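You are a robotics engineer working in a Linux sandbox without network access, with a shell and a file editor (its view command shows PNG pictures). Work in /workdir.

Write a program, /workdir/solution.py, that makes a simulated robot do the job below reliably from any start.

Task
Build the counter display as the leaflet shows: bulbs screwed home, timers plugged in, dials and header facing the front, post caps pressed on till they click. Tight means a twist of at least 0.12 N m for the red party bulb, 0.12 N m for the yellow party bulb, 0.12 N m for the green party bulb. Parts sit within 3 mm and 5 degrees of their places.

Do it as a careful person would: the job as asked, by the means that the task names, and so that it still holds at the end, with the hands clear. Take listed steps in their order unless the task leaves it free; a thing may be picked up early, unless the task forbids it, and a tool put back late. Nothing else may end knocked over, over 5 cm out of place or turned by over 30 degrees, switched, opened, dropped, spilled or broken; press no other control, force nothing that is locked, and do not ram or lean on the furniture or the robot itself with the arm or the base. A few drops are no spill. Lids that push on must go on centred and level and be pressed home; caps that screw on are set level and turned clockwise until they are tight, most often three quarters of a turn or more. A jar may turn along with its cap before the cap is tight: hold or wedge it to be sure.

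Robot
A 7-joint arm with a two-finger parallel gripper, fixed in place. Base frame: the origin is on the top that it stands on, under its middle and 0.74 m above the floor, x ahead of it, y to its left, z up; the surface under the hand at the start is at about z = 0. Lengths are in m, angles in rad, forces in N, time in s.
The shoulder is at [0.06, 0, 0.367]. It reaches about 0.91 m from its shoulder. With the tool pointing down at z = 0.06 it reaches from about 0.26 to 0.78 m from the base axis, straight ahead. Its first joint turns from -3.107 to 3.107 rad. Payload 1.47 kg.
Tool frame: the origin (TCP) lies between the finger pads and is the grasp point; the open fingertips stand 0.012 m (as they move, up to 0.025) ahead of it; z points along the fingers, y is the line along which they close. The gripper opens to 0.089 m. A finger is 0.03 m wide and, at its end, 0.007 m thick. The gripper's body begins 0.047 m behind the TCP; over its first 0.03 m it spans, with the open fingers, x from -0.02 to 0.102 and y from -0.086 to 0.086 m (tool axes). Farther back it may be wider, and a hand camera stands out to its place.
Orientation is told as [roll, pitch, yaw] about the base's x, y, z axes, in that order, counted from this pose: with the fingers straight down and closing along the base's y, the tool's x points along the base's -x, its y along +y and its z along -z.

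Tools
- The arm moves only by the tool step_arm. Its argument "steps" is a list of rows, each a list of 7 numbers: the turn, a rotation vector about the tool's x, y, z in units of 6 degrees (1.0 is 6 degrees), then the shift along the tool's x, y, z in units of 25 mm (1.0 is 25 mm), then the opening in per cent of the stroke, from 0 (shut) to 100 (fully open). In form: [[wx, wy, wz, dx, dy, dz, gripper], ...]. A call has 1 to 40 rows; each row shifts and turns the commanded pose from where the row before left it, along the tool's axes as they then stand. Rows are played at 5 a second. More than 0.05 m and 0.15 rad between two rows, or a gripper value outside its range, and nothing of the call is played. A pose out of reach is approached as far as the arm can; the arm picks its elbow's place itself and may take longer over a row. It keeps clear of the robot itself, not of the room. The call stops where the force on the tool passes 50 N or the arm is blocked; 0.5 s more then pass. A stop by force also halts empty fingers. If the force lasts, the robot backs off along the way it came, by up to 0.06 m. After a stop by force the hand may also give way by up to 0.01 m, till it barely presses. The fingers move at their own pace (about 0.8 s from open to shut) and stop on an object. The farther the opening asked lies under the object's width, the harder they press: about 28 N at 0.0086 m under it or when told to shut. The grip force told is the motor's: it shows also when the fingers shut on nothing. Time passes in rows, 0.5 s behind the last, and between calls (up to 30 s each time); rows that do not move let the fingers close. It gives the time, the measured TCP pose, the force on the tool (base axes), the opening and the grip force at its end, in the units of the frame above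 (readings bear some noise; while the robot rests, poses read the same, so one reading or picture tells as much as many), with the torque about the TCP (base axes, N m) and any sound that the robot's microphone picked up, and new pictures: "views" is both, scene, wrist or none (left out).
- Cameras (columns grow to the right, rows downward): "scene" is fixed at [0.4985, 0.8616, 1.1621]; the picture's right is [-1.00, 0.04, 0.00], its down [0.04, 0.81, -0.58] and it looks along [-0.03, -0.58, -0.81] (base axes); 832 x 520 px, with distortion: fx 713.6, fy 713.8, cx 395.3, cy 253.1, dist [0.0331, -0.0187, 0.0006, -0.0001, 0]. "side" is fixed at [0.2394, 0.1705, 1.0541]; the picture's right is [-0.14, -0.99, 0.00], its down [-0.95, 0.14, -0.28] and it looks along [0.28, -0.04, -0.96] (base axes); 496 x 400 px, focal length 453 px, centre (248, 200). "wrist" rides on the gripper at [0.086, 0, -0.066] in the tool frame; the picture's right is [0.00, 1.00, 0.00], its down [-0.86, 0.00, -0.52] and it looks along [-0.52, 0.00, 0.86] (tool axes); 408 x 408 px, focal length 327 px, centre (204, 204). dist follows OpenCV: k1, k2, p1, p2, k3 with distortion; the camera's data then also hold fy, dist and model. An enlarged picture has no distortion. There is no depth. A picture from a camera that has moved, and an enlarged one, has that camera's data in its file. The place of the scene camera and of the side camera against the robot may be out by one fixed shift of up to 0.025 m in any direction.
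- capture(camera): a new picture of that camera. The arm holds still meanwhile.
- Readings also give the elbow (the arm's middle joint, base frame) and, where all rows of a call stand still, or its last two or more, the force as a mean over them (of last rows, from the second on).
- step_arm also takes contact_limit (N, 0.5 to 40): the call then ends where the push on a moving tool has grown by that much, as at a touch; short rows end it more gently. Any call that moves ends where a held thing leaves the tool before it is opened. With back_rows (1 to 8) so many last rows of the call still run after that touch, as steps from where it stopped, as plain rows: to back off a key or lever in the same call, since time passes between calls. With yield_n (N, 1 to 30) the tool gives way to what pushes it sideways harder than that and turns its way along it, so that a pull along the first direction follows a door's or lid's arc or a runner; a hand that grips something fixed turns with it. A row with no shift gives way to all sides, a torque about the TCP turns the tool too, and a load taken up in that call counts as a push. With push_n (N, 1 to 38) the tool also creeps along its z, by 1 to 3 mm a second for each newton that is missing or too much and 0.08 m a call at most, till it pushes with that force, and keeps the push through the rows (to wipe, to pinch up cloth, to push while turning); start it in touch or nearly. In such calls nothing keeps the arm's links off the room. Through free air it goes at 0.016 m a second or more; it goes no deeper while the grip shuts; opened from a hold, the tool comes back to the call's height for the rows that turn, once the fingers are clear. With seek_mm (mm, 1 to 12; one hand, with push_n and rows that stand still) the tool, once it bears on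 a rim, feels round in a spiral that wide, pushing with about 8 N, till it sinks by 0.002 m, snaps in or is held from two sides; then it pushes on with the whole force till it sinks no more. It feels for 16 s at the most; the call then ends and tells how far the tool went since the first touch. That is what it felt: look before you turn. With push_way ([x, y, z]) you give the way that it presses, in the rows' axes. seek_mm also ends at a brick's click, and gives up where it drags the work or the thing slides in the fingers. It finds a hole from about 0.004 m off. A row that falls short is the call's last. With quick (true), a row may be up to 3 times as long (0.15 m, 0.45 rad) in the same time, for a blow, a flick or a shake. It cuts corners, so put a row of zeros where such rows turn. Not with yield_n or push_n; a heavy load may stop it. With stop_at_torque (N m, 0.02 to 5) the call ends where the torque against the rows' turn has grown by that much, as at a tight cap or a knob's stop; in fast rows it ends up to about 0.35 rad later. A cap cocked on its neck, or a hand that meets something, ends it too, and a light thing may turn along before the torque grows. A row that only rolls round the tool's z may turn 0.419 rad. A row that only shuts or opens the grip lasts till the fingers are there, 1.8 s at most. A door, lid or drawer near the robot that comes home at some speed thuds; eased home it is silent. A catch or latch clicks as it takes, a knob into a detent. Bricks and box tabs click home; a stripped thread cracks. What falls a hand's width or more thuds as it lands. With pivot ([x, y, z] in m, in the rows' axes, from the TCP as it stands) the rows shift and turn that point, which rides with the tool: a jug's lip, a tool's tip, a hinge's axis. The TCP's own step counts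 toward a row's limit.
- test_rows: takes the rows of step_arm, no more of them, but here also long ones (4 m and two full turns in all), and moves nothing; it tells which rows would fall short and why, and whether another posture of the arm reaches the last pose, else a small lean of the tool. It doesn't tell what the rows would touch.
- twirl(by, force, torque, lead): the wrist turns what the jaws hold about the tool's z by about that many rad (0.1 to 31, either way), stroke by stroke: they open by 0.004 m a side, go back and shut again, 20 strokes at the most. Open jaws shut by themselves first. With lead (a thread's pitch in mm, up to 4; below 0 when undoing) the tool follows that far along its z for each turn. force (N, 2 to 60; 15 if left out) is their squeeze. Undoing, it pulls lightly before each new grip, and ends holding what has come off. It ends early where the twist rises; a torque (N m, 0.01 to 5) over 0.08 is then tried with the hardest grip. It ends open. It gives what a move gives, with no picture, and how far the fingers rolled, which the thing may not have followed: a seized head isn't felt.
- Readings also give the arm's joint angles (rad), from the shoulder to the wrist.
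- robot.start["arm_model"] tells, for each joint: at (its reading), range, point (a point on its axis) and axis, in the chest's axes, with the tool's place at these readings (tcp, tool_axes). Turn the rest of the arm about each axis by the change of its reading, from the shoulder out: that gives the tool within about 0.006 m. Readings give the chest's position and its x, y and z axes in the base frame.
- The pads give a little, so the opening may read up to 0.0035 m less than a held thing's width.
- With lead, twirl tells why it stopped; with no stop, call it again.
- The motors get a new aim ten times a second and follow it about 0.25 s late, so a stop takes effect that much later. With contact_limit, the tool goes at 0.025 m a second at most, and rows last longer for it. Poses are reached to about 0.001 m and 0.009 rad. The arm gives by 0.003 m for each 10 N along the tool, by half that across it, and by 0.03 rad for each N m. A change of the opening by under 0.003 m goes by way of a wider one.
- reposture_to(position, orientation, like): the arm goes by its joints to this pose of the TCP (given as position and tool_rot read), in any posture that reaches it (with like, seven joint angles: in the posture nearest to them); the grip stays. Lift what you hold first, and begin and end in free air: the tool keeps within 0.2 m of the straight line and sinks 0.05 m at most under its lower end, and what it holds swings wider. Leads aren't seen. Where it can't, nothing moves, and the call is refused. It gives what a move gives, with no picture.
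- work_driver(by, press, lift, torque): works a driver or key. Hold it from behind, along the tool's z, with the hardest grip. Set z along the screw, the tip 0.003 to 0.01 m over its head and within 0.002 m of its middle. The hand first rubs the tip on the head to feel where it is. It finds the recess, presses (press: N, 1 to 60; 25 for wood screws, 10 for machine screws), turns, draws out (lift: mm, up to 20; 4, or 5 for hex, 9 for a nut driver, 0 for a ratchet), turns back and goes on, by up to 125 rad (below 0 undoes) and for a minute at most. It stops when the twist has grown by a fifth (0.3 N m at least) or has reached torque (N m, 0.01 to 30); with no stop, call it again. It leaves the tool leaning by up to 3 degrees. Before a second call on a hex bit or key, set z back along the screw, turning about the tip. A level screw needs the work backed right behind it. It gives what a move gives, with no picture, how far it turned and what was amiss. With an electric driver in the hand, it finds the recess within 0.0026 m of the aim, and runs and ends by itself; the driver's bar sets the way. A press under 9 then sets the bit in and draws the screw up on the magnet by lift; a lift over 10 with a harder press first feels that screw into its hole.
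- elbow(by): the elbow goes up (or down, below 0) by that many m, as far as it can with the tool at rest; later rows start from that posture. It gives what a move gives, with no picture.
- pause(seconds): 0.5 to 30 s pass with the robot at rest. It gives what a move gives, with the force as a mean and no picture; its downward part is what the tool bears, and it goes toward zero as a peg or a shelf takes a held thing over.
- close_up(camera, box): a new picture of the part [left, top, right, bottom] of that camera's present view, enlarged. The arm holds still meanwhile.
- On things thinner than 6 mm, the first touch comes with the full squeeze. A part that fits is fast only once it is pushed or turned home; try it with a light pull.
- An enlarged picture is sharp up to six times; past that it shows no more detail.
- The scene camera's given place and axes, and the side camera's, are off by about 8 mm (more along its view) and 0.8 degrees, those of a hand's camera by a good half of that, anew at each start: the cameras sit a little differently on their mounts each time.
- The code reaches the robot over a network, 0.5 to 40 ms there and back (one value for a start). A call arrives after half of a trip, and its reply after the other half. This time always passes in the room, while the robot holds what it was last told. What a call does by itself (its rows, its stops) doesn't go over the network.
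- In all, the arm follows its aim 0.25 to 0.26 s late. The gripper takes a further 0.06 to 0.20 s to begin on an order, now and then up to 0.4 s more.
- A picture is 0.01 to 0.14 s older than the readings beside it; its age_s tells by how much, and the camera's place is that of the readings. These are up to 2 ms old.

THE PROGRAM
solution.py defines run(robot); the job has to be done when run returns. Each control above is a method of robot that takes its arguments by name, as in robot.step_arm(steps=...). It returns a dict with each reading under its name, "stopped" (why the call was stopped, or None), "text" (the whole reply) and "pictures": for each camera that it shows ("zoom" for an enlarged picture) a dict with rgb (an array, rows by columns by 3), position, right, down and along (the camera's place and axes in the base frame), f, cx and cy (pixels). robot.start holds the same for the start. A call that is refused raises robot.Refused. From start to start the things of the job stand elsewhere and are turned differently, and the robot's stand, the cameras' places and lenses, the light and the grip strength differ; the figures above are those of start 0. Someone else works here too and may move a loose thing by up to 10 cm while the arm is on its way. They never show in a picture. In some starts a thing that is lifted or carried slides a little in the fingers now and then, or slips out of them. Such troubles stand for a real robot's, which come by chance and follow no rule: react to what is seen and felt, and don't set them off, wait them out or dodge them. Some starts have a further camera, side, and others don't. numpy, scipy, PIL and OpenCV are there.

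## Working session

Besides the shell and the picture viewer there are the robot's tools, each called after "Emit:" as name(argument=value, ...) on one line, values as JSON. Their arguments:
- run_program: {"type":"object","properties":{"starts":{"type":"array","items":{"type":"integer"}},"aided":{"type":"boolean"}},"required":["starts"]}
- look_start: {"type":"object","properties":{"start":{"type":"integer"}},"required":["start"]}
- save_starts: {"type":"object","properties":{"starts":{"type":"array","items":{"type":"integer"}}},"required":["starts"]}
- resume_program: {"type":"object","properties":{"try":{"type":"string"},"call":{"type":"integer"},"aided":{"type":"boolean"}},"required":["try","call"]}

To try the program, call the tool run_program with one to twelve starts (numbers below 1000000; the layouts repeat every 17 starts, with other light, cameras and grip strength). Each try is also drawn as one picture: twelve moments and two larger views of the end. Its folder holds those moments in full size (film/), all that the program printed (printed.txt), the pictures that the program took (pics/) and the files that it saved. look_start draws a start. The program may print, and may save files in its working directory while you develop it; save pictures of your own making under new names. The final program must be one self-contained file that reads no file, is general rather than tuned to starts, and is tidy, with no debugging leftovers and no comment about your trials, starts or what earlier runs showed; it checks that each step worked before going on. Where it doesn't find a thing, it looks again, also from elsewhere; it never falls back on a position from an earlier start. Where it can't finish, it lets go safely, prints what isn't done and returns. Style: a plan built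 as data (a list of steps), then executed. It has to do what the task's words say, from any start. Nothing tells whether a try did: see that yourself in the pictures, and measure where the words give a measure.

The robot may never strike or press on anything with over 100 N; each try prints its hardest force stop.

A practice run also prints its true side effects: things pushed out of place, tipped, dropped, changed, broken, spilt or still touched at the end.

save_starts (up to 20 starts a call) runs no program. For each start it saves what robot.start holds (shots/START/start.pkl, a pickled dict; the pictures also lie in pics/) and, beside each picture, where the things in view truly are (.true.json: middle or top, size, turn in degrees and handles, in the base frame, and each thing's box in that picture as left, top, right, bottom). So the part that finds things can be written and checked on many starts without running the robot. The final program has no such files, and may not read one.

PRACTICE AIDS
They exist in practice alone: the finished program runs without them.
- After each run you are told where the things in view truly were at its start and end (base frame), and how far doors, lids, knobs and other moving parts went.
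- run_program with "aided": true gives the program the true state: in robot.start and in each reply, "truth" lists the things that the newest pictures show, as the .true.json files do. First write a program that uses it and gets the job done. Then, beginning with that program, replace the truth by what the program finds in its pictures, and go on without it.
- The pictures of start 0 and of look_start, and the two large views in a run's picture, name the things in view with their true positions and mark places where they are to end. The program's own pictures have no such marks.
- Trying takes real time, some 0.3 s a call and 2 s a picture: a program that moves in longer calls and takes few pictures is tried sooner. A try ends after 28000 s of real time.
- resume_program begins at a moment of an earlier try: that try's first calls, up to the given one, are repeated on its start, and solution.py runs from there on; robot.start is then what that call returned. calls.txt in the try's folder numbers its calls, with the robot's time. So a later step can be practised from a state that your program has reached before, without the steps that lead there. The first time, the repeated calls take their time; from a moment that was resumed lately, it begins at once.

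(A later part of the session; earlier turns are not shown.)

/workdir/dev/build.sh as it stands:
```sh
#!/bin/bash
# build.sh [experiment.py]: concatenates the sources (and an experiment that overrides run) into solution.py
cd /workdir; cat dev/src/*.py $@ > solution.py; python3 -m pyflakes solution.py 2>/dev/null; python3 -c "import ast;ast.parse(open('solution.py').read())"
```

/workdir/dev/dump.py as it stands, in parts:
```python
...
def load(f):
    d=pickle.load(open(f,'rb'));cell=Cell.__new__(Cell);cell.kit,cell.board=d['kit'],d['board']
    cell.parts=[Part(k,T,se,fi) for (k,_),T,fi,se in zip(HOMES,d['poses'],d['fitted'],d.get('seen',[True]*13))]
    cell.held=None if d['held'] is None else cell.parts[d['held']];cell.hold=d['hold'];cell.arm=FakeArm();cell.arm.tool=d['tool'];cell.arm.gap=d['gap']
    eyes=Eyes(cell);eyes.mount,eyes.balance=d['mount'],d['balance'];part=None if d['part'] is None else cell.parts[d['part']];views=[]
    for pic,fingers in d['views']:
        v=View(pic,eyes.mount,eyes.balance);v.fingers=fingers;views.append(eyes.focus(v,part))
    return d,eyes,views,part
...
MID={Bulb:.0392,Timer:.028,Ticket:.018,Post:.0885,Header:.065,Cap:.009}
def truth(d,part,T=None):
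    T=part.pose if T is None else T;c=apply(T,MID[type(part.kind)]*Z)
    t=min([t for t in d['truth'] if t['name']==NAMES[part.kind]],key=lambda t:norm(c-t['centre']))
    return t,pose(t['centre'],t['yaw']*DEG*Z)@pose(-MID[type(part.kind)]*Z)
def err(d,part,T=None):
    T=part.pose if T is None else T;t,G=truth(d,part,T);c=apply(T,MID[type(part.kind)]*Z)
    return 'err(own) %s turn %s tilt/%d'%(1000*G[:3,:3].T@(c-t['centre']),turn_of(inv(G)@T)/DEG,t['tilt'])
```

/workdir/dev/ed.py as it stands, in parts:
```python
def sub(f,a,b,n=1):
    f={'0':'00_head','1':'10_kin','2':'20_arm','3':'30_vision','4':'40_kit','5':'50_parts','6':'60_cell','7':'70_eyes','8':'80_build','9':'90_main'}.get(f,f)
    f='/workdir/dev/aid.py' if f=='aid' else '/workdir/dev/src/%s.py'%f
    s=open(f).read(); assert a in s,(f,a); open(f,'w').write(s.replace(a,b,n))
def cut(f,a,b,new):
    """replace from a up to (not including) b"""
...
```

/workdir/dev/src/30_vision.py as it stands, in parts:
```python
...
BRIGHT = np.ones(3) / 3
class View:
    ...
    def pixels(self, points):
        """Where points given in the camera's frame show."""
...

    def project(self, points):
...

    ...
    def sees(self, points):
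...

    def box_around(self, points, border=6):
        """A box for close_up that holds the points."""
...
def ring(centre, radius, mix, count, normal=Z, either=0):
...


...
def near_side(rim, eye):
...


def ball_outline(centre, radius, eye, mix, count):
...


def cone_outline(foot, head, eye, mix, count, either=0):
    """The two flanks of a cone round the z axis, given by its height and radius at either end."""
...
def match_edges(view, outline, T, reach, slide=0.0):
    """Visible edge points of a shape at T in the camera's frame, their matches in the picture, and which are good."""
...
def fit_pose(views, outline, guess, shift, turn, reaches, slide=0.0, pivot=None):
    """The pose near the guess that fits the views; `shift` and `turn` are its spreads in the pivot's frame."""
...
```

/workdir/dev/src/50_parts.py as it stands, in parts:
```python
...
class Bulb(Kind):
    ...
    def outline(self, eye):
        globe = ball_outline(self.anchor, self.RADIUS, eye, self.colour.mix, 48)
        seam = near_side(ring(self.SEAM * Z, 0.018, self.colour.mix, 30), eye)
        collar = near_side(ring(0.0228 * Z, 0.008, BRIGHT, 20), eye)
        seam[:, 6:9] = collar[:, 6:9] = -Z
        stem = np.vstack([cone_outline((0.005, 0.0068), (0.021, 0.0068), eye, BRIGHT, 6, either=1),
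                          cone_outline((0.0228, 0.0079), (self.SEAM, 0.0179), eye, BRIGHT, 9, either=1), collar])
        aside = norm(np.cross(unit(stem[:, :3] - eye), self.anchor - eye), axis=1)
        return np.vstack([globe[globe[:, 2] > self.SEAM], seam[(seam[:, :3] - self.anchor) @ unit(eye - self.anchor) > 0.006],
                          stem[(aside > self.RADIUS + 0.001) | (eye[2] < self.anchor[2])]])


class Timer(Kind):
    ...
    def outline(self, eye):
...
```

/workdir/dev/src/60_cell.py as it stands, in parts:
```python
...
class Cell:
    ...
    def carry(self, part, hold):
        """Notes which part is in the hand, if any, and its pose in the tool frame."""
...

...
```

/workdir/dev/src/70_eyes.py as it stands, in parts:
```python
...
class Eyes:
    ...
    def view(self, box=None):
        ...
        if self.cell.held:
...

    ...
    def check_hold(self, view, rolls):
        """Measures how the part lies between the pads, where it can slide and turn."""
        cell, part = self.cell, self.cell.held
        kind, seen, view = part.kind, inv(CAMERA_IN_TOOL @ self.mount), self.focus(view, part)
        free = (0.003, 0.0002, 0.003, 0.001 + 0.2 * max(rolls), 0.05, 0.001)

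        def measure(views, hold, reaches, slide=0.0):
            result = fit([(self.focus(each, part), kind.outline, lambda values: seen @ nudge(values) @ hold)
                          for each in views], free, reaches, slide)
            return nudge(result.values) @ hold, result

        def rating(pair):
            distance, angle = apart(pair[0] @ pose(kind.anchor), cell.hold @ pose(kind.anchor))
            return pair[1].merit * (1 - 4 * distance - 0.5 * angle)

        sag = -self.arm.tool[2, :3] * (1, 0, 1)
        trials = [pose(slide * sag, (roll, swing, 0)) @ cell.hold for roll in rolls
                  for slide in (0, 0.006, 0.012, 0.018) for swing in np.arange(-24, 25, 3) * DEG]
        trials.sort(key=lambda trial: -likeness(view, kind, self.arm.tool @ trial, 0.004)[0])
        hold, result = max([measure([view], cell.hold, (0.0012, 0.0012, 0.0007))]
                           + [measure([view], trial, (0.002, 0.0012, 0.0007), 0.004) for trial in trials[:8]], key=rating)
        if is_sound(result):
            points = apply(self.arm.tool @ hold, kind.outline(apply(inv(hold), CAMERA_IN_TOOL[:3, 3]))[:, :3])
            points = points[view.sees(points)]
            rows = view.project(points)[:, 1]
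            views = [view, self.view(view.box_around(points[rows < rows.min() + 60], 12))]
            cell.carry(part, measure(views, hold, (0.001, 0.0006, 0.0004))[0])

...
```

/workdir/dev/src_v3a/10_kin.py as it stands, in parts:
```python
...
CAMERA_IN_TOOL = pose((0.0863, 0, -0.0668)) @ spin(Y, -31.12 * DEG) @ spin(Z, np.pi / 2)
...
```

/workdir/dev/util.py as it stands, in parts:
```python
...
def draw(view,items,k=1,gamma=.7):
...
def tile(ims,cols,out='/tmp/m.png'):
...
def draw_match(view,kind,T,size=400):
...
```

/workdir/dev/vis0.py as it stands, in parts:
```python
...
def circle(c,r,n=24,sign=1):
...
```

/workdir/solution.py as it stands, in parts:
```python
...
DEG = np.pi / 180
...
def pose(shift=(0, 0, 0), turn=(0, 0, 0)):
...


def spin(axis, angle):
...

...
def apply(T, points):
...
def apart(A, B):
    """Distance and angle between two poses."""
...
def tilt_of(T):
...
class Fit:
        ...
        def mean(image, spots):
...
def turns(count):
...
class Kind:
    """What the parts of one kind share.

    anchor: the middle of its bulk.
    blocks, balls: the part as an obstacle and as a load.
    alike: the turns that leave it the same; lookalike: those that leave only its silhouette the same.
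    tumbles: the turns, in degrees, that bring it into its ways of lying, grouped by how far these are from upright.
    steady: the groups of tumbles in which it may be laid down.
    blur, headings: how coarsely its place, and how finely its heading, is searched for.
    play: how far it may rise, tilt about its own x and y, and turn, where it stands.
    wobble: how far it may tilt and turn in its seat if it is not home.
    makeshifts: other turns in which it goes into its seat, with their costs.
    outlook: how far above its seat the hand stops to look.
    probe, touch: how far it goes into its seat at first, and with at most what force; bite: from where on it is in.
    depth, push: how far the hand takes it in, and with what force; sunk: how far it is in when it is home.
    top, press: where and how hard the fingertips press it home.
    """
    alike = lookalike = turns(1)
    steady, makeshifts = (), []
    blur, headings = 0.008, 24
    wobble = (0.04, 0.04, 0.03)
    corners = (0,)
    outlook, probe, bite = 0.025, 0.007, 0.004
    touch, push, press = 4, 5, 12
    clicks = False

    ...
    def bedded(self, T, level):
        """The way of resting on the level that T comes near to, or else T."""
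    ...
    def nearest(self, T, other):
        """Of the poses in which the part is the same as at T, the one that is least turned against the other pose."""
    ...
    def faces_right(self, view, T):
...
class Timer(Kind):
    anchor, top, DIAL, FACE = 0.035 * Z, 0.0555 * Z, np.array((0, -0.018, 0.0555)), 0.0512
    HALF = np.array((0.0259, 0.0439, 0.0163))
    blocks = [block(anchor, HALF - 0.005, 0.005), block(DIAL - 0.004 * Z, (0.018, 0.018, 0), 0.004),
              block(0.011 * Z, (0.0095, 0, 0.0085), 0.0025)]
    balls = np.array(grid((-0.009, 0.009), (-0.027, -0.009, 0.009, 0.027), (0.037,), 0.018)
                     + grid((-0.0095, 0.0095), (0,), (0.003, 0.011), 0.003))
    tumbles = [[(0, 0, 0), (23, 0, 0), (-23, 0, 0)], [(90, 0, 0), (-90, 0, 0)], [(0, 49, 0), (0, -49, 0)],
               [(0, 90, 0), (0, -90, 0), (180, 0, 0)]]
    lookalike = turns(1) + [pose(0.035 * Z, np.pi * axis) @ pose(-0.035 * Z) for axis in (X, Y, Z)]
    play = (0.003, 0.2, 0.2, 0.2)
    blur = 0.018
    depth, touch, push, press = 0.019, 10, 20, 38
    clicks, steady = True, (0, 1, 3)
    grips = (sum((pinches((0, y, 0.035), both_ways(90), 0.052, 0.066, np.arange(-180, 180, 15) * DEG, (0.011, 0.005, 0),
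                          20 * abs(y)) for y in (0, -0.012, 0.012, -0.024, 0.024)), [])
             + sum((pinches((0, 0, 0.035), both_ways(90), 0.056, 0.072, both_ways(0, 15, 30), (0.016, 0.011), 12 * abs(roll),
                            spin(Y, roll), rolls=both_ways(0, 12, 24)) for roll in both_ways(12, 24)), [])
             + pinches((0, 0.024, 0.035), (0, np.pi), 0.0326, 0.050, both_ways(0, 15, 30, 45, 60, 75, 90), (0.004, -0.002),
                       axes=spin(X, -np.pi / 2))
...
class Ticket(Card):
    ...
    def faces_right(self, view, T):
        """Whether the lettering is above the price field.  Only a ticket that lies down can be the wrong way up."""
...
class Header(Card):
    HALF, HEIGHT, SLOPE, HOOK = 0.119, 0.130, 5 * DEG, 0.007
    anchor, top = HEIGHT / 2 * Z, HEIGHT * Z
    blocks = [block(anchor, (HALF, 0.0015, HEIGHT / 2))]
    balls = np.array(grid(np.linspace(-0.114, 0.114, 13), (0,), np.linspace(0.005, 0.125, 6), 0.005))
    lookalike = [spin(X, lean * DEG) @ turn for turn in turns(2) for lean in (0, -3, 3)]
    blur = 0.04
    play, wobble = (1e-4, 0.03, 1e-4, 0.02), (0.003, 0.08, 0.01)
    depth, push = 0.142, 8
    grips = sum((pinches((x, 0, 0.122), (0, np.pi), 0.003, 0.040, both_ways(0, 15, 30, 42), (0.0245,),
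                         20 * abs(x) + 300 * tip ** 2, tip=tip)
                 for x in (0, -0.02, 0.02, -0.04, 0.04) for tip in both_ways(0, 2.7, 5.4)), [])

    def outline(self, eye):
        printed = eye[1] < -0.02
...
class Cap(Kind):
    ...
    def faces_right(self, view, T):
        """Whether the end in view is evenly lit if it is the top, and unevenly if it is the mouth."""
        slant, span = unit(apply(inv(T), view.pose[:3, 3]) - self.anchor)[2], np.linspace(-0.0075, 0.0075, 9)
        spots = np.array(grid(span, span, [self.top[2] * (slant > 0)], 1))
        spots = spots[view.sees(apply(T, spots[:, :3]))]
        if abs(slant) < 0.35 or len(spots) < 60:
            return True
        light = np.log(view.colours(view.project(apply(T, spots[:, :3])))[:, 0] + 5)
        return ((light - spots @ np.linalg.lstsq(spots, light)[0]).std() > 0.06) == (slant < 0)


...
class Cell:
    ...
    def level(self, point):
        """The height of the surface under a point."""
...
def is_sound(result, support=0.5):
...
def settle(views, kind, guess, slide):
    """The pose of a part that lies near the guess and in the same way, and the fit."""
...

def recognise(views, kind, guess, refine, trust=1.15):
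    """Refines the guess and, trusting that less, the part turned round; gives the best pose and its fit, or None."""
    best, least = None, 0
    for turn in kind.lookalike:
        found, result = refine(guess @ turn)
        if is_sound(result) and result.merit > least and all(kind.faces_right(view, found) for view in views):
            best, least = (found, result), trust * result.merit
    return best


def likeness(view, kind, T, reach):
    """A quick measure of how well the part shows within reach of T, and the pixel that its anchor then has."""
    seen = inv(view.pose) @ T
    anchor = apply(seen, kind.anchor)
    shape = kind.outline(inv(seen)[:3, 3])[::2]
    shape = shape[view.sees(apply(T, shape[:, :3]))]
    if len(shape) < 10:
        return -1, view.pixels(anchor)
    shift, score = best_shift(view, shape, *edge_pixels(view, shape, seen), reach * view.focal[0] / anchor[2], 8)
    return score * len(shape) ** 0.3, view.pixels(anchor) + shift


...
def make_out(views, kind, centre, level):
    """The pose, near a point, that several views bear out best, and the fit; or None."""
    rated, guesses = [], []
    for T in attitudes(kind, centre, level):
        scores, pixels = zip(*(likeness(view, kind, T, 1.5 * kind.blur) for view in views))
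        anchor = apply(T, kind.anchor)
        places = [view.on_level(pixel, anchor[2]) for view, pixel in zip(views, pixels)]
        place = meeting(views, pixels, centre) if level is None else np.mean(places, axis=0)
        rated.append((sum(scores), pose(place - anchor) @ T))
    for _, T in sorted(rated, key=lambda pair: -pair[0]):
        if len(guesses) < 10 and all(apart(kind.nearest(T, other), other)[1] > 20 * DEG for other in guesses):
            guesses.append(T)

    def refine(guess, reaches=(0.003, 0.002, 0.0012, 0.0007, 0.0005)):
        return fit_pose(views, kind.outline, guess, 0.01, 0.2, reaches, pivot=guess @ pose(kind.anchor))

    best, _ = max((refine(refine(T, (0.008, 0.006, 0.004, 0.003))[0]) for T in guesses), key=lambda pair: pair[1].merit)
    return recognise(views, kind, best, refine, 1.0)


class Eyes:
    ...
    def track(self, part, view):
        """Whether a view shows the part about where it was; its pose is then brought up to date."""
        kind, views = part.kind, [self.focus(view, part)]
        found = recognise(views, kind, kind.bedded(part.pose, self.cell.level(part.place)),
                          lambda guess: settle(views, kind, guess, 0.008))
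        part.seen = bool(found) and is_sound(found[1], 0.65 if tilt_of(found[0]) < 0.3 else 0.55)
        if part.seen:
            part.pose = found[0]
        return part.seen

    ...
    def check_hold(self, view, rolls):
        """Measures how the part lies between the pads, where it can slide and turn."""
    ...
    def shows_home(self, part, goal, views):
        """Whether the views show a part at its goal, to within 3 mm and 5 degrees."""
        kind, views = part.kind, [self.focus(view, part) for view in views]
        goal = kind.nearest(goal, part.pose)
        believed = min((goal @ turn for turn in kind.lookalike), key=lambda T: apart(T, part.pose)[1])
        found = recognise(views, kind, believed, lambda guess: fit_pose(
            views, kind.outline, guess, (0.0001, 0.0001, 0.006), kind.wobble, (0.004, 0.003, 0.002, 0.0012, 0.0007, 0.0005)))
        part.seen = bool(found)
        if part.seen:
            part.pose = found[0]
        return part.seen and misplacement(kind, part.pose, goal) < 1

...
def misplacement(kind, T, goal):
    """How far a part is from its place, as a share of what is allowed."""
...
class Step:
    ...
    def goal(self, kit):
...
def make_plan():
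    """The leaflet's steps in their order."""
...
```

View /tmp/m.png

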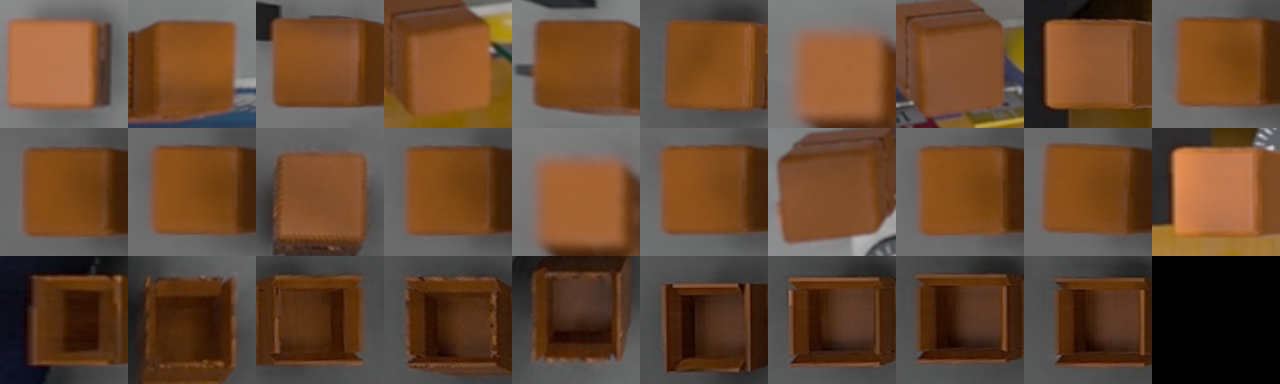

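```bash
cd /workdir/dev; cat > /tmp/e.py <<'EOF'
import sys; sys.path.insert(0,'/workdir/dev')
from ed import *
sub('5','.std() > 0.06)','.std() > 0.13)')
cut('7','def recognise','def likeness','''def recognise(views, kind, guesses, refine, trust=1.15):
    """Refines the guesses, trusting the later ones less; gives the best pose and its fit, or None."""
    best, least = None, 0
    for found, result in map(refine, guesses):
        if is_sound(result) and result.merit > least and all(kind.faces_right(view, found) for view in views):
            best, least = (found, result), trust * result.merit
    return best


''')
sub('7','recognise(views, kind, best, refine, 1.0)','recognise(views, kind, best @ np.array(kind.lookalike), refine, 1.0)')
sub('7','''        found = recognise(views, kind, kind.bedded(part.pose, self.cell.level(part.place)),
                          lambda guess: settle(views, kind, guess, 0.008))''','''        guesses = kind.bedded(part.pose, self.cell.level(part.place)) @ np.array(kind.doubts)
        found = recognise(views, kind, guesses, lambda guess: settle(views, kind, guess, 0.008))''')
sub('7','found = recognise(views, kind, believed, lambda','found = recognise(views, kind, [believed], lambda')
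sub('5','''    alike: the turns that leave it the same; lookalike: those that leave only its silhouette the same.
''','''    alike: the turns that leave it the same; lookalike: those that leave only its silhouette the same.
    doubts: the turns that are tried at each look, since one picture tells them apart.
''')
sub('5','alike = lookalike = turns(1)','alike = lookalike = doubts = turns(1)')
sub('5','''    lookalike = turns(1) + [pose(0.035 * Z, np.pi * axis) @ pose(-0.035 * Z) for axis in (X, Y, Z)]
''','''    lookalike = turns(1) + [pose(0.035 * Z, np.pi * axis) @ pose(-0.035 * Z) for axis in (X, Y, Z)]
    doubts = turns(2)
''')
sub('5','''    lookalike = [spin(X, lean * DEG) @ turn for turn in turns(2) for lean in (0, -3, 3)]
''','''    lookalike, doubts = turns(2), [spin(X, lean * DEG) @ turn for turn in turns(2) for lean in (0, -3, 3)]
''')
EOF
python3 /tmp/e.py; bash build.sh; cat > t_reg.py <<'EOF'
"""t_reg.py TAG KINDS [RUNGLOB]: replays dumps, prints statistics and the worst cases"""
from dump import *
import os,re
from multiprocessing import Pool
tag,kinds=sys.argv[1],sys.argv[2].split(',');runs=sys.argv[3] if len(sys.argv)>3 else '02[0-9]'
IDX={'bulb':(0,1,2),'timer':(3,4),'ticket':(5,6,7),'post':(8,9),'header':(10,),'cap':(11,12)}
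import solution as S
LAST={}
_fit=S.fit
def fit_(*a,**k):
    LAST['fit']=r=_fit(*a,**k);return r
S.fit=fit_
def one(f):
    d,eyes,views,part=load(f);kind=part.kind;t,G=truth(d,part);mid=MID[type(kind)]*Z;extra=''
    if tag=='spot':
        off=norm(apply(part.pose,mid)-t['centre']);ok=eyes.track(part,views[0])
        if not ok and (off>.007 or abs(tilt_of(part.pose)/DEG-t['tilt'])>8): return None
        r=settle(views[:1],kind,part.pose,0 if ok else .008)[1]
    elif tag=='hold':
        eyes.view=lambda box=None:views[-1];rolls=(0,)
        if isinstance(kind,Bulb): rolls=kind.SLIGHT
        eyes.check_hold(views[0],rolls);part.pose=d['tool']@eyes.cell.hold;ok=True;r=LAST['fit']
    else:
        plan=make_plan();goal=min([s.goal(d['kit']) for s in plan if s.kind is kind],key=lambda g:norm(apply(g,mid)-t['centre']))
        if norm(apply(goal,mid)-t['centre'])>.0025: return None
        part.pose=goal
        for n in range(1,len(views)+1):
            ok=eyes.shows_home(part,goal,views[:n])
            if ok: break
        r=LAST['fit'];extra='views %d mis %.2f'%(n,misplacement(kind,part.pose,kind.nearest(goal,part.pose)))
    e=1000*(apply(part.pose,mid)-t['centre'])
    return ok,e,tilt_of(part.pose)/DEG-t['tilt'],r.support,r.count,f.split('/')[-2][:3]+':'+f.split('start')[-1].replace('/d',':')[:-4],extra,t['tilt']
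for k in kinds:
    fs=[f for i in IDX[k] for f in sorted(glob.glob('/workdir/runs/%s_start*/d*_%s%d.pkl'%(runs,tag,i)))]
    with Pool(2) as p: R=[r for r in p.map(one,fs) if r]
    E=np.array([r[1] for r in R if r[0]]);T=np.array([r[2] for r in R if r[0]]);S_=np.array([r[3] for r in R])
    print('##',k,len(R),'fails',sum(not r[0] for r in R),'mean',E.mean(0),'xy50/90',np.percentile(norm(E[:,:2],axis=1),(50,90)),'z50/90',np.percentile(abs(E[:,2]),(50,90)),'tilt50/90',np.percentile(abs(T),(50,90)),'sup5/25/50',np.percentile(S_,(5,25,50)))
    for r in sorted(R,key=lambda r:-(100*(not r[0])+norm(r[1])+abs(r[2])/2))[:int(os.environ.get('N',5))]: print('  ',r[5],r[0],r[1].round(1),'dtilt %.1f/%d sup %.2f n %d'%(r[2],r[7],r[3],r[4]),r[6])
EOF
time python3 t_reg.py spot bulb; time python3 t_reg.py hold bulb; time python3 t_reg.py confirm bulb
```

```text
## bulb 89 fails 15 mean [-0.35 -0.16 -0.84] xy50/90 [0.89 2.74] z50/90 [0.15 6.84] tilt50/90 [0.   1.08] sup5/25/50 [0.52 0.69 0.91]
   022:0:0018_spot2 False [-1.5 -0.2 -6. ] dtilt 0.0/0 sup 0.44 n 21 
   023:17:0005_spot1 False [-0.1  1.6  0.2] dtilt 0.0/0 sup 0.52 n 25 
   022:0:0005_spot1 False [0.1 1.1 0.2] dtilt 0.0/0 sup 0.52 n 25 
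   023:23:0005_spot2 False [-1.   0.3  0.2] dtilt 0.0/0 sup 0.62 n 30 
   021:2:0005_spot2 False [-0.8 -0.4  0.2] dtilt 0.0/0 sup 0.48 n 23 
## bulb 39 fails 0 mean [0.15 0.32 0.12] xy50/90 [0.88 2.26] z50/90 [0.27 0.96] tilt50/90 [0.45 4.42] sup5/25/50 [0.62 0.67 0.71]
   023:17:0102_hold1 True [ 0.7  9.  -3.4] dtilt -25.3/27 sup 0.59 n 39 
   023:17:0097_hold1 True [-2.9  7.9 -2.3] dtilt -23.4/27 sup 0.57 n 46 
   023:17:0092_hold1 True [-6.6 -1.1 -0.2] dtilt -4.9/16 sup 0.78 n 53 
   023:20:0105_hold1 True [2.8 1.3 0.9] dtilt 7.3/0 sup 0.70 n 78 
   023:20:0099_hold1 True [2.  0.6 0.9] dtilt 4.3/1 sup 0.63 n 74 
## bulb 29 fails 1 mean [ 0.12 -0.54 -0.69] xy50/90 [0.99 2.1 ] z50/90 [0.53 1.92] tilt50/90 [0.98 2.17] sup5/25/50 [0.75 0.81 0.85]
   020:13:0200_confirm2 False [ 0.9 -2.  -1.5] dtilt 3.2/0 sup 0.75 n 46 views 1 mis 1.14
   023:23:0142_confirm1 True [-0.1 -2.4 -1.8] dtilt 2.5/0 sup 0.81 n 50 views 1 mis 0.96
   020:3:0196_confirm2 True [ 1.6 -1.5 -2.3] dtilt 2.1/0 sup 0.84 n 51 views 1 mis 0.94
   023:19:0147_confirm1 True [ 1.5 -1.2 -1.7] dtilt 2.2/0 sup 0.87 n 54 views 1 mis 0.85
   023:20:0171_confirm1 True [ 1.6 -1.4 -1.7] dtilt 1.4/0 sup 0.94 n 59 views 1 mis 0.64
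real	0m9.052s
user	0m12.610s
sys	0m0.848s

real	1m29.251s
user	2m37.788s
sys	0m0.611s

real	0m3.375s
user	0m3.767s
sys	0m0.325s
```

```bash
cd /workdir/dev; cat > t_pic.py <<'EOF'
"""t_pic.py RUN:START:CALL_tagIDX ...: match of the fitted pose"""
from dump import *
ims=[]
for a in sys.argv[1:]:
    r,s,n=a.split(':');d,eyes,views,part=load('/workdir/runs/%s_start%s/d%s.pkl'%(r,s,n));kind=part.kind;t,G=truth(d,part)
    if 'spot' in n: T=settle(views,kind,part.pose,.008)[0]
    elif 'hold' in n:
        eyes.view=lambda box=None:views[-1];eyes.check_hold(views[0],kind.SLIGHT if isinstance(kind,Bulb) else (0,));T=d['tool']@eyes.cell.hold
    elif 'confirm' in n:
        goal=min([s.goal(d['kit']) for s in make_plan() if s.kind is kind],key=lambda g:norm(apply(g,MID[type(kind)]*Z)-t['centre']));part.pose=goal;eyes.shows_home(part,goal,views[:1]);T=part.pose;views=views[:1]
    else: T=part.pose
    print(a,err(d,part,T))
    ims+=[draw_match(v,kind,T) for v in views[:2]]
tile(ims,4)
EOF
python3 t_pic.py 023:17:0005_spot1 023:23:0005_spot2 021:2:0005_spot2 020:13:0200_confirm2 023:23:0142_confirm1 020:3:0196_confirm2 023:20:0105_hold1 023:20:0099_hold1 023:17:0097_hold1
```

```text
023:17:0005_spot1 err(own) [-0.24 -0.59  0.16] turn [ 0.    0.   -0.08] tilt/0
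023:23:0005_spot2 err(own) [ 0.62 -0.51  0.14] turn [ 0.    0.   -0.06] tilt/0
021:2:0005_spot2 err(own) [ 1.03 -0.63  0.15] turn [-0.   -0.   -0.08] tilt/0
020:13:0200_confirm2 err(own) [ 1.97  1.03 -1.53] turn [-1.7   2.74  3.03] tilt/0
023:23:0142_confirm1 err(own) [ 2.36  0.43 -1.83] turn [ -1.32   2.19 -32.03] tilt/0
020:3:0196_confirm2 err(own) [ 2.19  0.39 -2.29] turn [  0.09   2.15 -35.99] tilt/0
023:20:0105_hold1 err(own) [-1.28  2.79  0.89] turn [  7.93  -8.17 178.69] tilt/0
023:20:0099_hold1 err(own) [-0.57  1.98  0.87] turn [  6.04  -5.67 178.98] tilt/1
023:17:0097_hold1 err(own) [ 1.22 -8.35 -2.31] turn [ -4.86  -0.91 151.88] tilt/27
```

View /tmp/m.png

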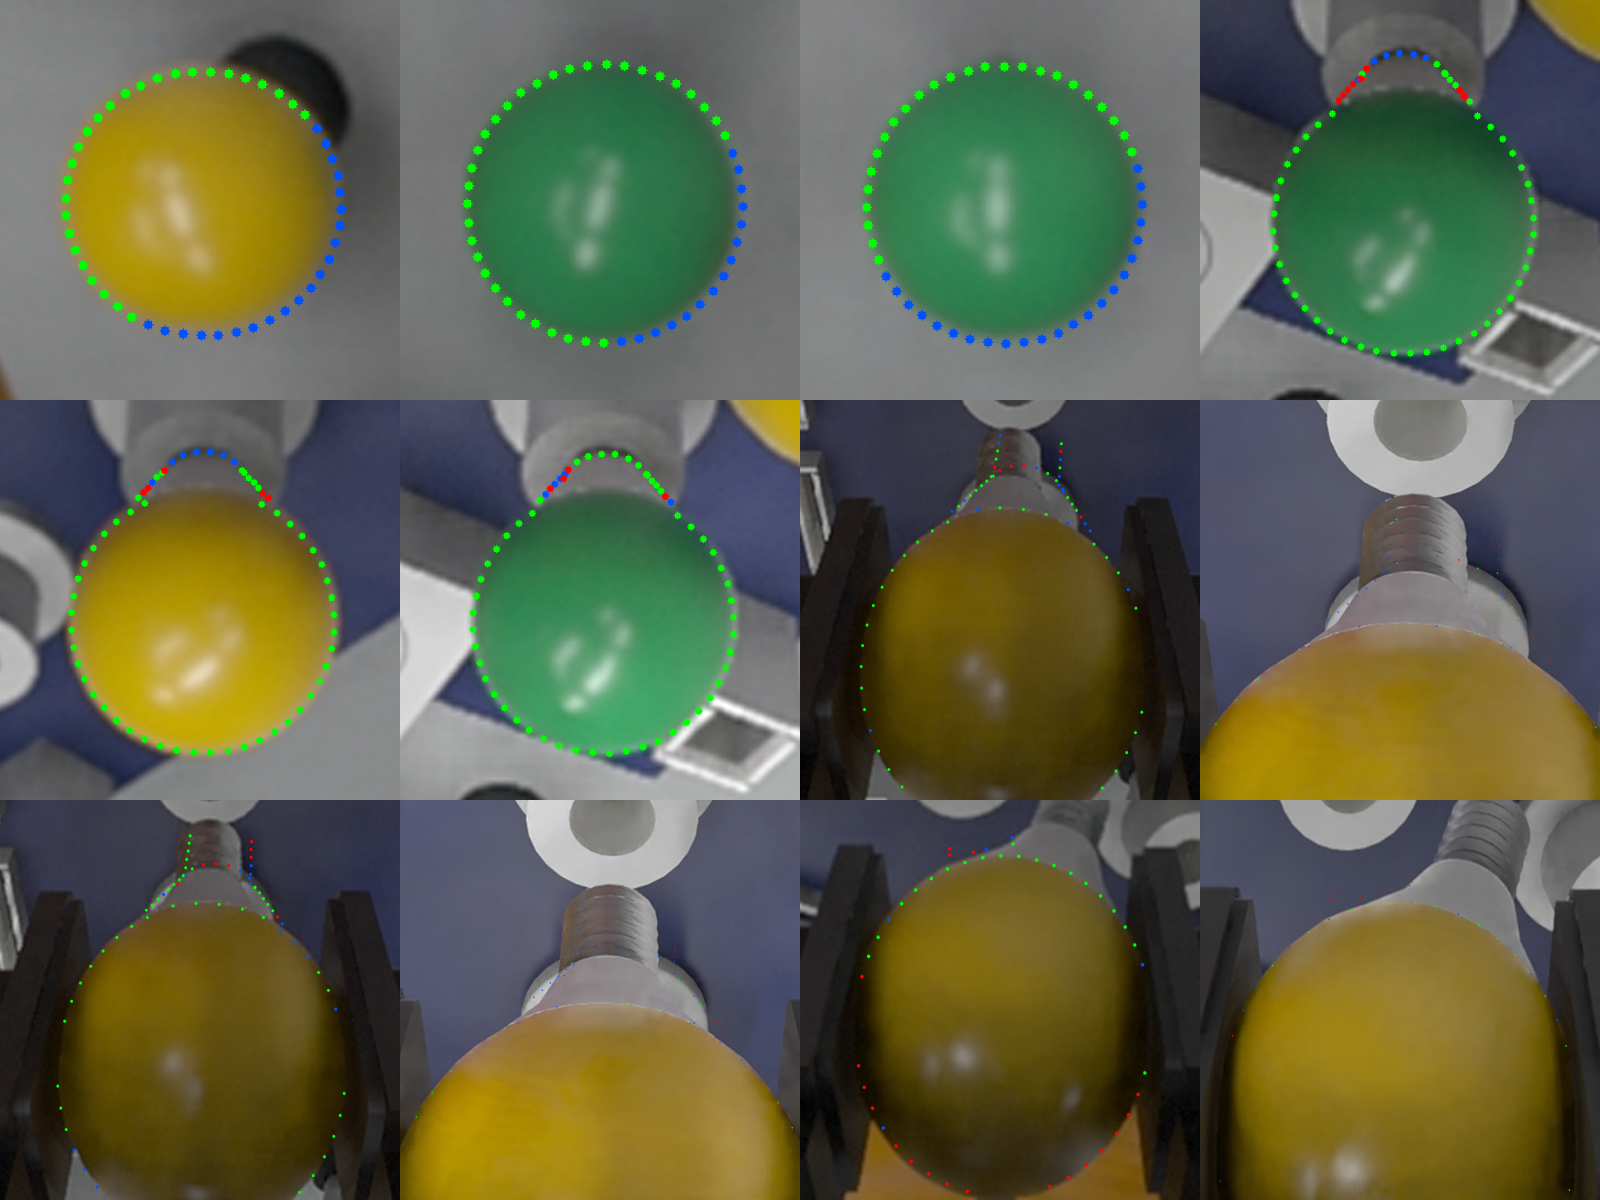

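```bash
cd /workdir/dev; sed -n '/^class Bulb/,/^class Timer/p' src_v3a/50_parts.py | sed -n '/def outline/,$p'; sed -n '/def check_hold/,/def shows_home/p' src_v3a/70_eyes.py | head -40; cat > t_bias.py <<'EOF'
from dump import *
rows=[]
for f in sorted(glob.glob('/workdir/runs/02[0-9]_start*/d*_*[a-z][012].pkl')):
    if 'hold' in f: continue
    d,eyes,views,part=load(f);t,G=truth(d,part);v=views[0]
    if t['tilt']>2 or norm(apply(part.pose,.0392*Z)-t['centre'])>.008: continue
    k=part.kind;out=lambda eye:ball_outline(k.anchor,k.RADIUS,eye,k.colour.mix,48)
    seen=inv(v.pose)@G;P,found,N,good=match_edges(v,out,seen,.003)
    if good.sum()<40: continue
    m=((found-v.pixels(apply(seen,P)))*N).sum(1)[good];A=np.c_[N[good],np.ones(good.sum())];x=np.linalg.lstsq(A,m)[0]
    rows.append((apply(seen,k.anchor)[2],x[2],(m-A@x).std(),d['part']))
R=np.array(rows)
for lo,hi in((0,.16),(.16,.22),(.22,.28),(.28,.6)):
    for c in range(3):
        s=R[(R[:,0]>lo)&(R[:,0]<=hi)&(R[:,3]==c)]
        if len(s): print(lo,hi,c,len(s),'dist %.2f bias px %.2f +- %.2f  rms %.2f'%(s[:,0].mean(),s[:,1].mean(),s[:,1].std(),s[:,2].mean()))
EOF
python3 t_bias.py
```

```text
    def outline(self, eye):
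        stem = np.vstack([cone_outline((0.004, 0.0069), (0.021, 0.0069), eye, BRIGHT, 8, either=1),
                          cone_outline((0.023, 0.0083), (0.029, 0.0103), eye, BRIGHT, 5, either=1),
                          near_side(ring(0.0035 * Z, 0.0065, BRIGHT, 24, either=1), eye),
                          near_side(ring(0.023 * Z, 0.008, BRIGHT, 24), eye)])
        aside = norm(np.cross(unit(stem[:, :3] - eye), self.anchor - eye), axis=1)
        return np.vstack([ball_outline(self.anchor, self.RADIUS, eye, self.colour.mix, 48),
                          stem[aside > self.RADIUS + 0.001]])


class Timer(Kind):
    def check_hold(self, view, rolls):
        """Measures how the part lies between the pads, where it can slide and turn."""
        cell, part = self.cell, self.cell.held
        kind, seen = part.kind, inv(CAMERA_IN_TOOL @ self.mount)
        free = (0.003, 0.0002, 0.003, 0.001 + 0.2 * max(rolls), 0.05, 0.001)

        def measure(views, hold, reaches, slide=0.0):
            result = fit([(self.focus(each, part), kind.outline, lambda values: seen @ nudge(values) @ hold)
                          for each in views], free, reaches, slide)
            return nudge(result.values) @ hold, result

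        hold, result = measure([view], cell.hold, (0.0012, 0.0012, 0.0007))
        if result.support < 0.75:
            trials = [pose(turn=(roll, swing, 0)) @ cell.hold for roll in rolls for swing in np.arange(-24, 25, 3) * DEG]
            trials.sort(key=lambda trial: -likeness(view, kind, self.arm.tool @ trial, 0.006)[0])
            fits = [measure([view], trial, (0.002, 0.0012, 0.0007), 0.006) for trial in trials[:6]] + [(hold, result)]
            hold, result = max(fits, key=lambda pair: pair[1].merit * (1 - 0.5 * apart(pair[0], cell.hold)[1]))
        if is_sound(result):
            points = apply(self.arm.tool @ hold, kind.outline(apply(inv(hold), CAMERA_IN_TOOL[:3, 3]))[:, :3])
            points = points[view.sees(points)]
            rows = view.project(points)[:, 1]
            views = [view, self.view(view.box_around(points[rows < rows.min() + 60], 12))]
            cell.carry(part, measure(views, hold, (0.001, 0.0006, 0.0004))[0])

    def shows_home(self, part, goal, views):
0 0.16 0 6 dist 0.15 bias px 0.11 +- 0.16  rms 0.21
0 0.16 1 8 dist 0.15 bias px 0.13 +- 0.15  rms 0.28
0 0.16 2 11 dist 0.15 bias px -0.08 +- 0.16  rms 0.29
0.16 0.22 0 4 dist 0.16 bias px 0.09 +- 0.13  rms 0.18
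0.16 0.22 1 3 dist 0.16 bias px 0.05 +- 0.24  rms 0.29
0.16 0.22 2 3 dist 0.16 bias px -0.04 +- 0.10  rms 0.24
0.22 0.28 0 17 dist 0.24 bias px -0.09 +- 0.10  rms 0.23
0.22 0.28 1 17 dist 0.24 bias px -0.53 +- 0.19  rms 0.22
0.22 0.28 2 13 dist 0.24 bias px -0.42 +- 0.15  rms 0.26
0.28 0.6 0 4 dist 0.31 bias px -0.39 +- 0.09  rms 0.11
0.28 0.6 1 13 dist 0.32 bias px -0.78 +- 0.19  rms 0.14
0.28 0.6 2 13 dist 0.32 bias px -0.69 +- 0.11  rms 0.12
```

```bash
cd /workdir/dev; cat > /tmp/e.py <<'EOF'
import sys; sys.path.insert(0,'/workdir/dev')
from ed import *
cut('5','''        globe = ball_outline(self.anchor, self.RADIUS''','''        aside = norm''','''        fringe = 0.0036 * max(norm(eye - self.anchor) - 0.15, 0)
        globe = ball_outline(self.anchor, self.RADIUS - fringe, eye, self.colour.mix, 48)
        seam = near_side(ring(self.SEAM * Z, 0.018, self.colour.mix, 30), eye)
        ends = near_side(np.vstack([ring(0.0228 * Z, 0.008, BRIGHT, 24), ring(0.0035 * Z, 0.0065, BRIGHT, 24, either=1)]), eye)
        seam[:, 6:9] = ends[:, 6:9] = -Z
        stem = np.vstack([cone_outline((0.004, 0.0069), (0.021, 0.0069), eye, BRIGHT, 8, either=1),
                          cone_outline((0.023, 0.0083), (0.029, 0.0105), eye, BRIGHT, 4, either=1),
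                          cone_outline((0.029, 0.0105), (self.SEAM, 0.018), eye, BRIGHT, 4, either=1), ends])
''')
EOF
python3 /tmp/e.py; bash build.sh; cat > t_prof2.py <<'EOF'
from dump import *
import collections
acc=collections.defaultdict(list);ims=[]
for f in sorted(glob.glob('/workdir/runs/02[0-9]_start*/d*_hold[012].pkl')):
    d,eyes,views,part=load(f);t,G=truth(d,part,d['tool']@d['hold'])
    if t['tilt']>1 or len(views)<2: continue
    k=part.kind;T=d['tool']@d['hold']
    if tilt_of(T)>.03: continue
    T,res=fit_pose(views,k.outline,T,.002,.02,(.0012,.0008,.0005,.0004),pivot=T@pose(k.anchor));v=views[1];seen=inv(v.pose)@T
    P,found,N,good=match_edges(v,k.outline,seen,.0007);m=((found-v.pixels(apply(seen,P)))*N).sum(1)*apply(seen,P)[:,2]/v.focal[0]*1000
    for p,g,x in zip(P,good,m): acc[round(p[2]*1000,1) if p[2]<.04261 and (p[2]<.0423 or p[2]>.04259) else 99].append((g,x))
    if len(ims)<6:
        im=draw(v,[],1);at=v.pixels(apply(seen,P))
        for p,g,x in zip(at,good,m): cv2.circle(im,tuple(np.rint(p).astype(int).tolist()),2,(0,255,0) if g and abs(x)<.2 else (255,0,0) if not g else (0,80,255),-1)
        ims.append(im)
for z in sorted(acc):
    a=np.array(acc[z]);g=a[:,0]>0;print(z,len(a),'good %.2f'%g.mean(),'res %.2f +- %.2f'%(np.median(a[g,1]),np.median(abs(a[g,1]-np.median(a[g,1])))))
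tile(ims,3)
EOF
python3 t_prof2.py
```

```text
3.5 271 good 0.97 res -0.08 +- 0.13
6.0 52 good 1.00 res 0.01 +- 0.06
7.9 52 good 1.00 res 0.08 +- 0.06
9.7 52 good 1.00 res 0.04 +- 0.05
11.6 52 good 1.00 res 0.00 +- 0.04
13.4 52 good 1.00 res 0.06 +- 0.05
15.3 52 good 1.00 res -0.01 +- 0.04
17.1 52 good 1.00 res 0.02 +- 0.06
19.0 52 good 0.96 res 0.40 +- 0.33
22.8 270 good 0.96 res 0.28 +- 0.07
23.7 52 good 0.98 res -0.06 +- 0.04
25.2 52 good 0.96 res -0.12 +- 0.05
26.8 50 good 0.98 res -0.17 +- 0.06
28.3 40 good 0.97 res -0.22 +- 0.06
30.6 52 good 0.98 res -0.15 +- 0.17
34.1 40 good 1.00 res -0.28 +- 0.08
37.5 19 good 1.00 res -0.16 +- 0.04
42.6 86 good 1.00 res -0.01 +- 0.02
99 255 good 0.98 res 0.01 +- 0.06
```

View /tmp/m.png

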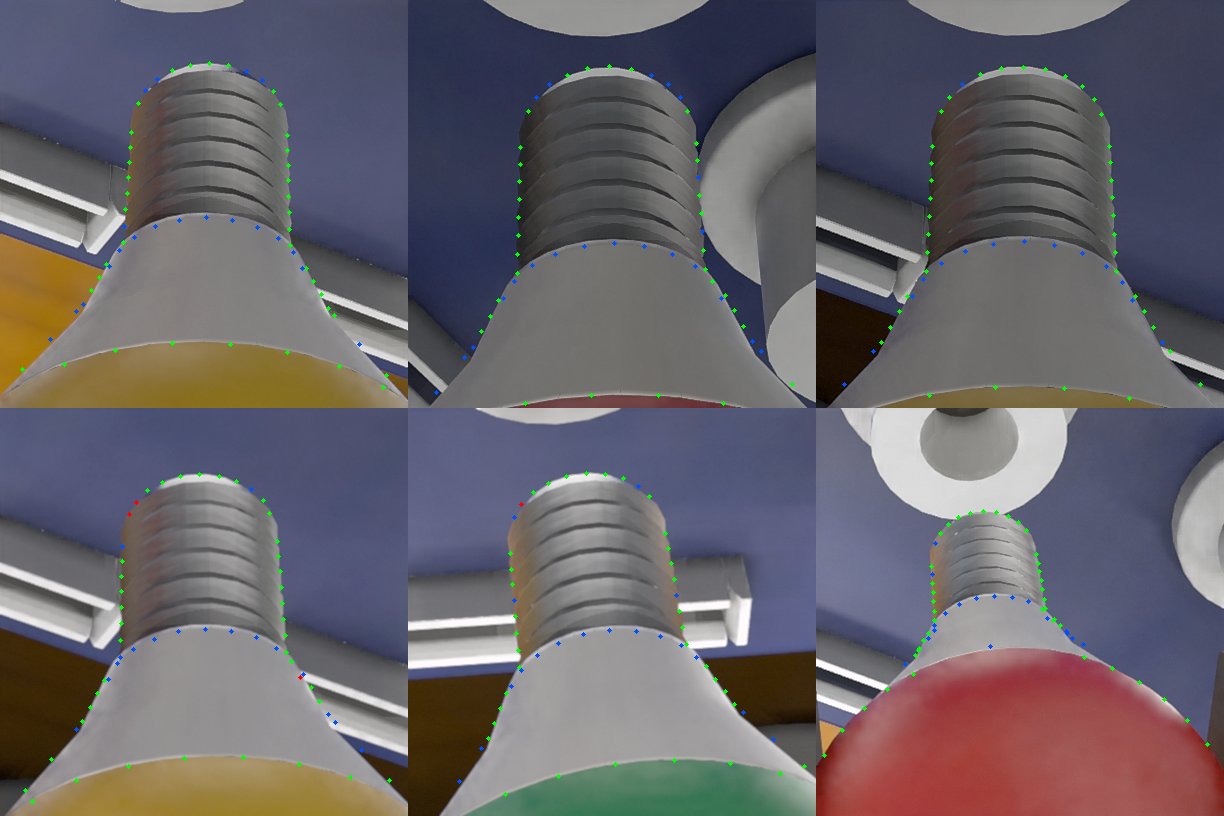

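```bash
cd /workdir/dev; cat > /tmp/e.py <<'EOF'
import sys; sys.path.insert(0,'/workdir/dev')
from ed import *
sub('5','ring(0.0228 * Z, 0.008, BRIGHT, 24)','ring(0.0224 * Z, 0.008, BRIGHT, 24)')
sub('5','(0.021, 0.0069), eye','(0.0195, 0.0069), eye')
sub('5','(0.023, 0.0083), (0.029, 0.0105)','(0.023, 0.0083), (0.029, 0.0102)')
sub('5','(0.029, 0.0105), (self.SEAM','(0.029, 0.0102), (self.SEAM')
cut('7','''        hold, result = max([measure([view], cell.hold''','''    def shows_home''','''        fits = ([measure([view], cell.hold, (0.0012, 0.0012, 0.0007))]
                + [measure([view], trial, (0.002, 0.0012, 0.0007), 0.004) for trial in trials[:8]])
        hold, result = max(fits, key=rating)
        if is_sound(result):
            points = apply(self.arm.tool @ hold, kind.outline(apply(inv(hold), CAMERA_IN_TOOL[:3, 3]))[:, :3])
            points = points[view.sees(points)]
            rows = view.project(points)[:, 1]
            views = [view, self.view(view.box_around(points[rows < rows.min() + 60], 25))]
            cell.carry(part, max((measure(views, hold, (0.001, 0.0006, 0.0004)) for hold, _ in fits), key=rating)[0])

''')
sub('7','''            return pair[1].merit * (1 - 4 * distance - 0.5 * angle)''','''            return pair[1].merit * pair[1].support * (1 - 4 * distance - 0.5 * angle)''')
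EOF
python3 /tmp/e.py; bash build.sh; export OMP_NUM_THREADS=1 OPENBLAS_NUM_THREADS=1; time python3 t_reg.py spot bulb; python3 t_reg.py confirm bulb; time python3 t_reg.py hold bulb,post,cap,timer,ticket
```

```text
## bulb 93 fails 1 mean [-0.23  0.07 -0.57] xy50/90 [0.88 2.43] z50/90 [0.21 0.96] tilt50/90 [0.   1.94] sup5/25/50 [0.82 0.93 1.  ]
   022:0:0018_spot2 False [-1.5 -0.2 -6. ] dtilt 0.0/0 sup 0.48 n 23 
   023:17:0085_spot1 True [-2.1  5.6  0.7] dtilt 16.0/0 sup 1.00 n 48 
   022:2:0108_spot2 True [ -0.   -3.3 -10. ] dtilt 2.2/73 sup 0.81 n 78 
   022:2:0106_spot2 True [-0.2 -2.7 -9.2] dtilt 2.2/73 sup 0.84 n 81 
   023:20:0005_spot1 True [0.6 3.3 0.2] dtilt -11.0/11 sup 1.00 n 48 
## bulb 29 fails 10 mean [0.26 0.26 0.63] xy50/90 [0.82 1.35] z50/90 [0.61 1.61] tilt50/90 [0.92 1.46] sup5/25/50 [0.82 0.88 0.91]
   023:17:0080_confirm0 False [-0.1  2.8  2.3] dtilt 2.9/0 sup 0.87 n 61 views 1 mis 1.34
   020:14:0076_confirm0 False [0.5 2.3 2. ] dtilt 2.3/0 sup 1.00 n 67 views 1 mis 1.14
   023:31:0088_confirm0 False [0.4 1.  2.7] dtilt 2.5/0 sup 0.84 n 57 views 1 mis 1.33
   023:24:0072_confirm0 False [1.1 0.9 2.5] dtilt 2.3/0 sup 0.87 n 60 views 1 mis 1.25
   023:23:0087_confirm0 False [-0.8  0.7  2.2] dtilt 2.7/0 sup 0.86 n 59 views 1 mis 1.27
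## bulb 39 fails 0 mean [0.14 0.19 0.17] xy50/90 [0.78 1.41] z50/90 [0.25 0.9 ] tilt50/90 [0.73 1.44] sup5/25/50 [0.46 0.59 0.8 ]
   023:17:0102_hold1 True [ 1.2  8.5 -2.7] dtilt -26.8/27 sup 0.49 n 20 
   023:17:0097_hold1 True [-1.3  8.1 -1.3] dtilt -26.8/27 sup 0.24 n 19 
   023:20:0128_hold1 True [ 1.4 -0.   0.8] dtilt -1.6/2 sup 0.96 n 50 
   023:20:0105_hold1 True [ 1.2 -0.4  0.9] dtilt 1.1/0 sup 0.83 n 54 
   020:2:0090_hold1 True [-0.8 -1.2  0.2] dtilt 1.0/1 sup 0.83 n 128 
## post 28 fails 0 mean [ 0.22  0.34 -0.66] xy50/90 [0.78 1.4 ] z50/90 [0.72 1.98] tilt50/90 [0.39 1.41] sup5/25/50 [0.52 0.6  0.69]
   023:23:0340_hold8 True [-0.7  0.4 -2.7] dtilt 1.5/0 sup 0.72 n 68 
   020:3:0350_hold8 True [ 0.3  0.3 -2.3] dtilt 1.7/0 sup 0.60 n 53 
   022:14:0128_hold9 True [ 0.4  1.6 -1.9] dtilt 1.4/0 sup 0.69 n 72 
   023:20:0424_hold8 True [ 0.8  0.3 -2.1] dtilt 1.4/0 sup 0.67 n 62 
   023:17:0855_hold9 True [ 0.   1.4 -1.7] dtilt -1.3/3 sup 0.46 n 47 
## cap 55 fails 0 mean [ 0.17 -0.49  0.6 ] xy50/90 [1.31 6.85] z50/90 [0.88 3.15] tilt50/90 [ 20.24 173.5 ] sup5/25/50 [0.59 0.7  0.77]
   022:14:0262_hold12 True [-2.6  0.6  1.1] dtilt -179.0/179 sup 0.92 n 72 
   022:14:0255_hold12 True [-2.2  0.9  0.5] dtilt -178.9/179 sup 0.97 n 35 
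   022:6:0541_hold11 True [-0.6  0.1  1.3] dtilt -178.9/179 sup 0.95 n 18 
   022:6:0547_hold11 True [-1.3 -0.4  0.3] dtilt -178.8/179 sup 0.70 n 38 
   022:6:0576_hold11 True [-1.3 -1.  -0.1] dtilt -177.7/179 sup 0.79 n 44 
## timer 22 fails 0 mean [-0.12  0.32  0.23] xy50/90 [0.61 1.52] z50/90 [0.29 0.89] tilt50/90 [0.53 2.31] sup5/25/50 [0.31 0.4  0.53]
   020:2:0328_hold3 True [-1.4  5.   2.4] dtilt -22.7/23 sup 0.24 n 24 
   020:2:0390_hold3 True [-0.1  4.3  0.1] dtilt -21.9/22 sup 0.30 n 31 
   020:2:0468_hold3 True [-0.9 -0.8 -1.5] dtilt 2.5/0 sup 0.76 n 52 
   023:31:0209_hold4 True [ 1.  -1.1 -0.3] dtilt -0.9/1 sup 0.44 n 62 
   023:17:0724_hold3 True [-0.9  0.8  0.8] dtilt 0.7/0 sup 0.35 n 41 
## ticket 49 fails 0 mean [-1.33 -0.    0.02] xy50/90 [1.48 2.55] z50/90 [0.44 0.93] tilt50/90 [0.13 0.49] sup5/25/50 [0.   0.   0.95]
   020:14:0556_hold7 True [1.8 1.8 3.8] dtilt -0.1/14 sup 0.00 n 0 
   020:14:0472_hold7 True [-2.3  1.2  1.6] dtilt 0.2/14 sup 0.00 n 0 
   020:2:0575_hold7 True [-2.7 -0.5 -1.3] dtilt -0.0/14 sup 0.88 n 14 
   020:14:0462_hold7 True [-2.5  1.   1.5] dtilt 0.0/14 sup 0.00 n 0 
   020:14:0340_hold6 True [-2.7  0.5  0.3] dtilt -0.5/15 sup 1.00 n 22 
real	0m8.051s
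user	0m12.657s
sys	0m0.602s

real	3m25.264s
user	6m20.036s
sys	0m1.733s
```

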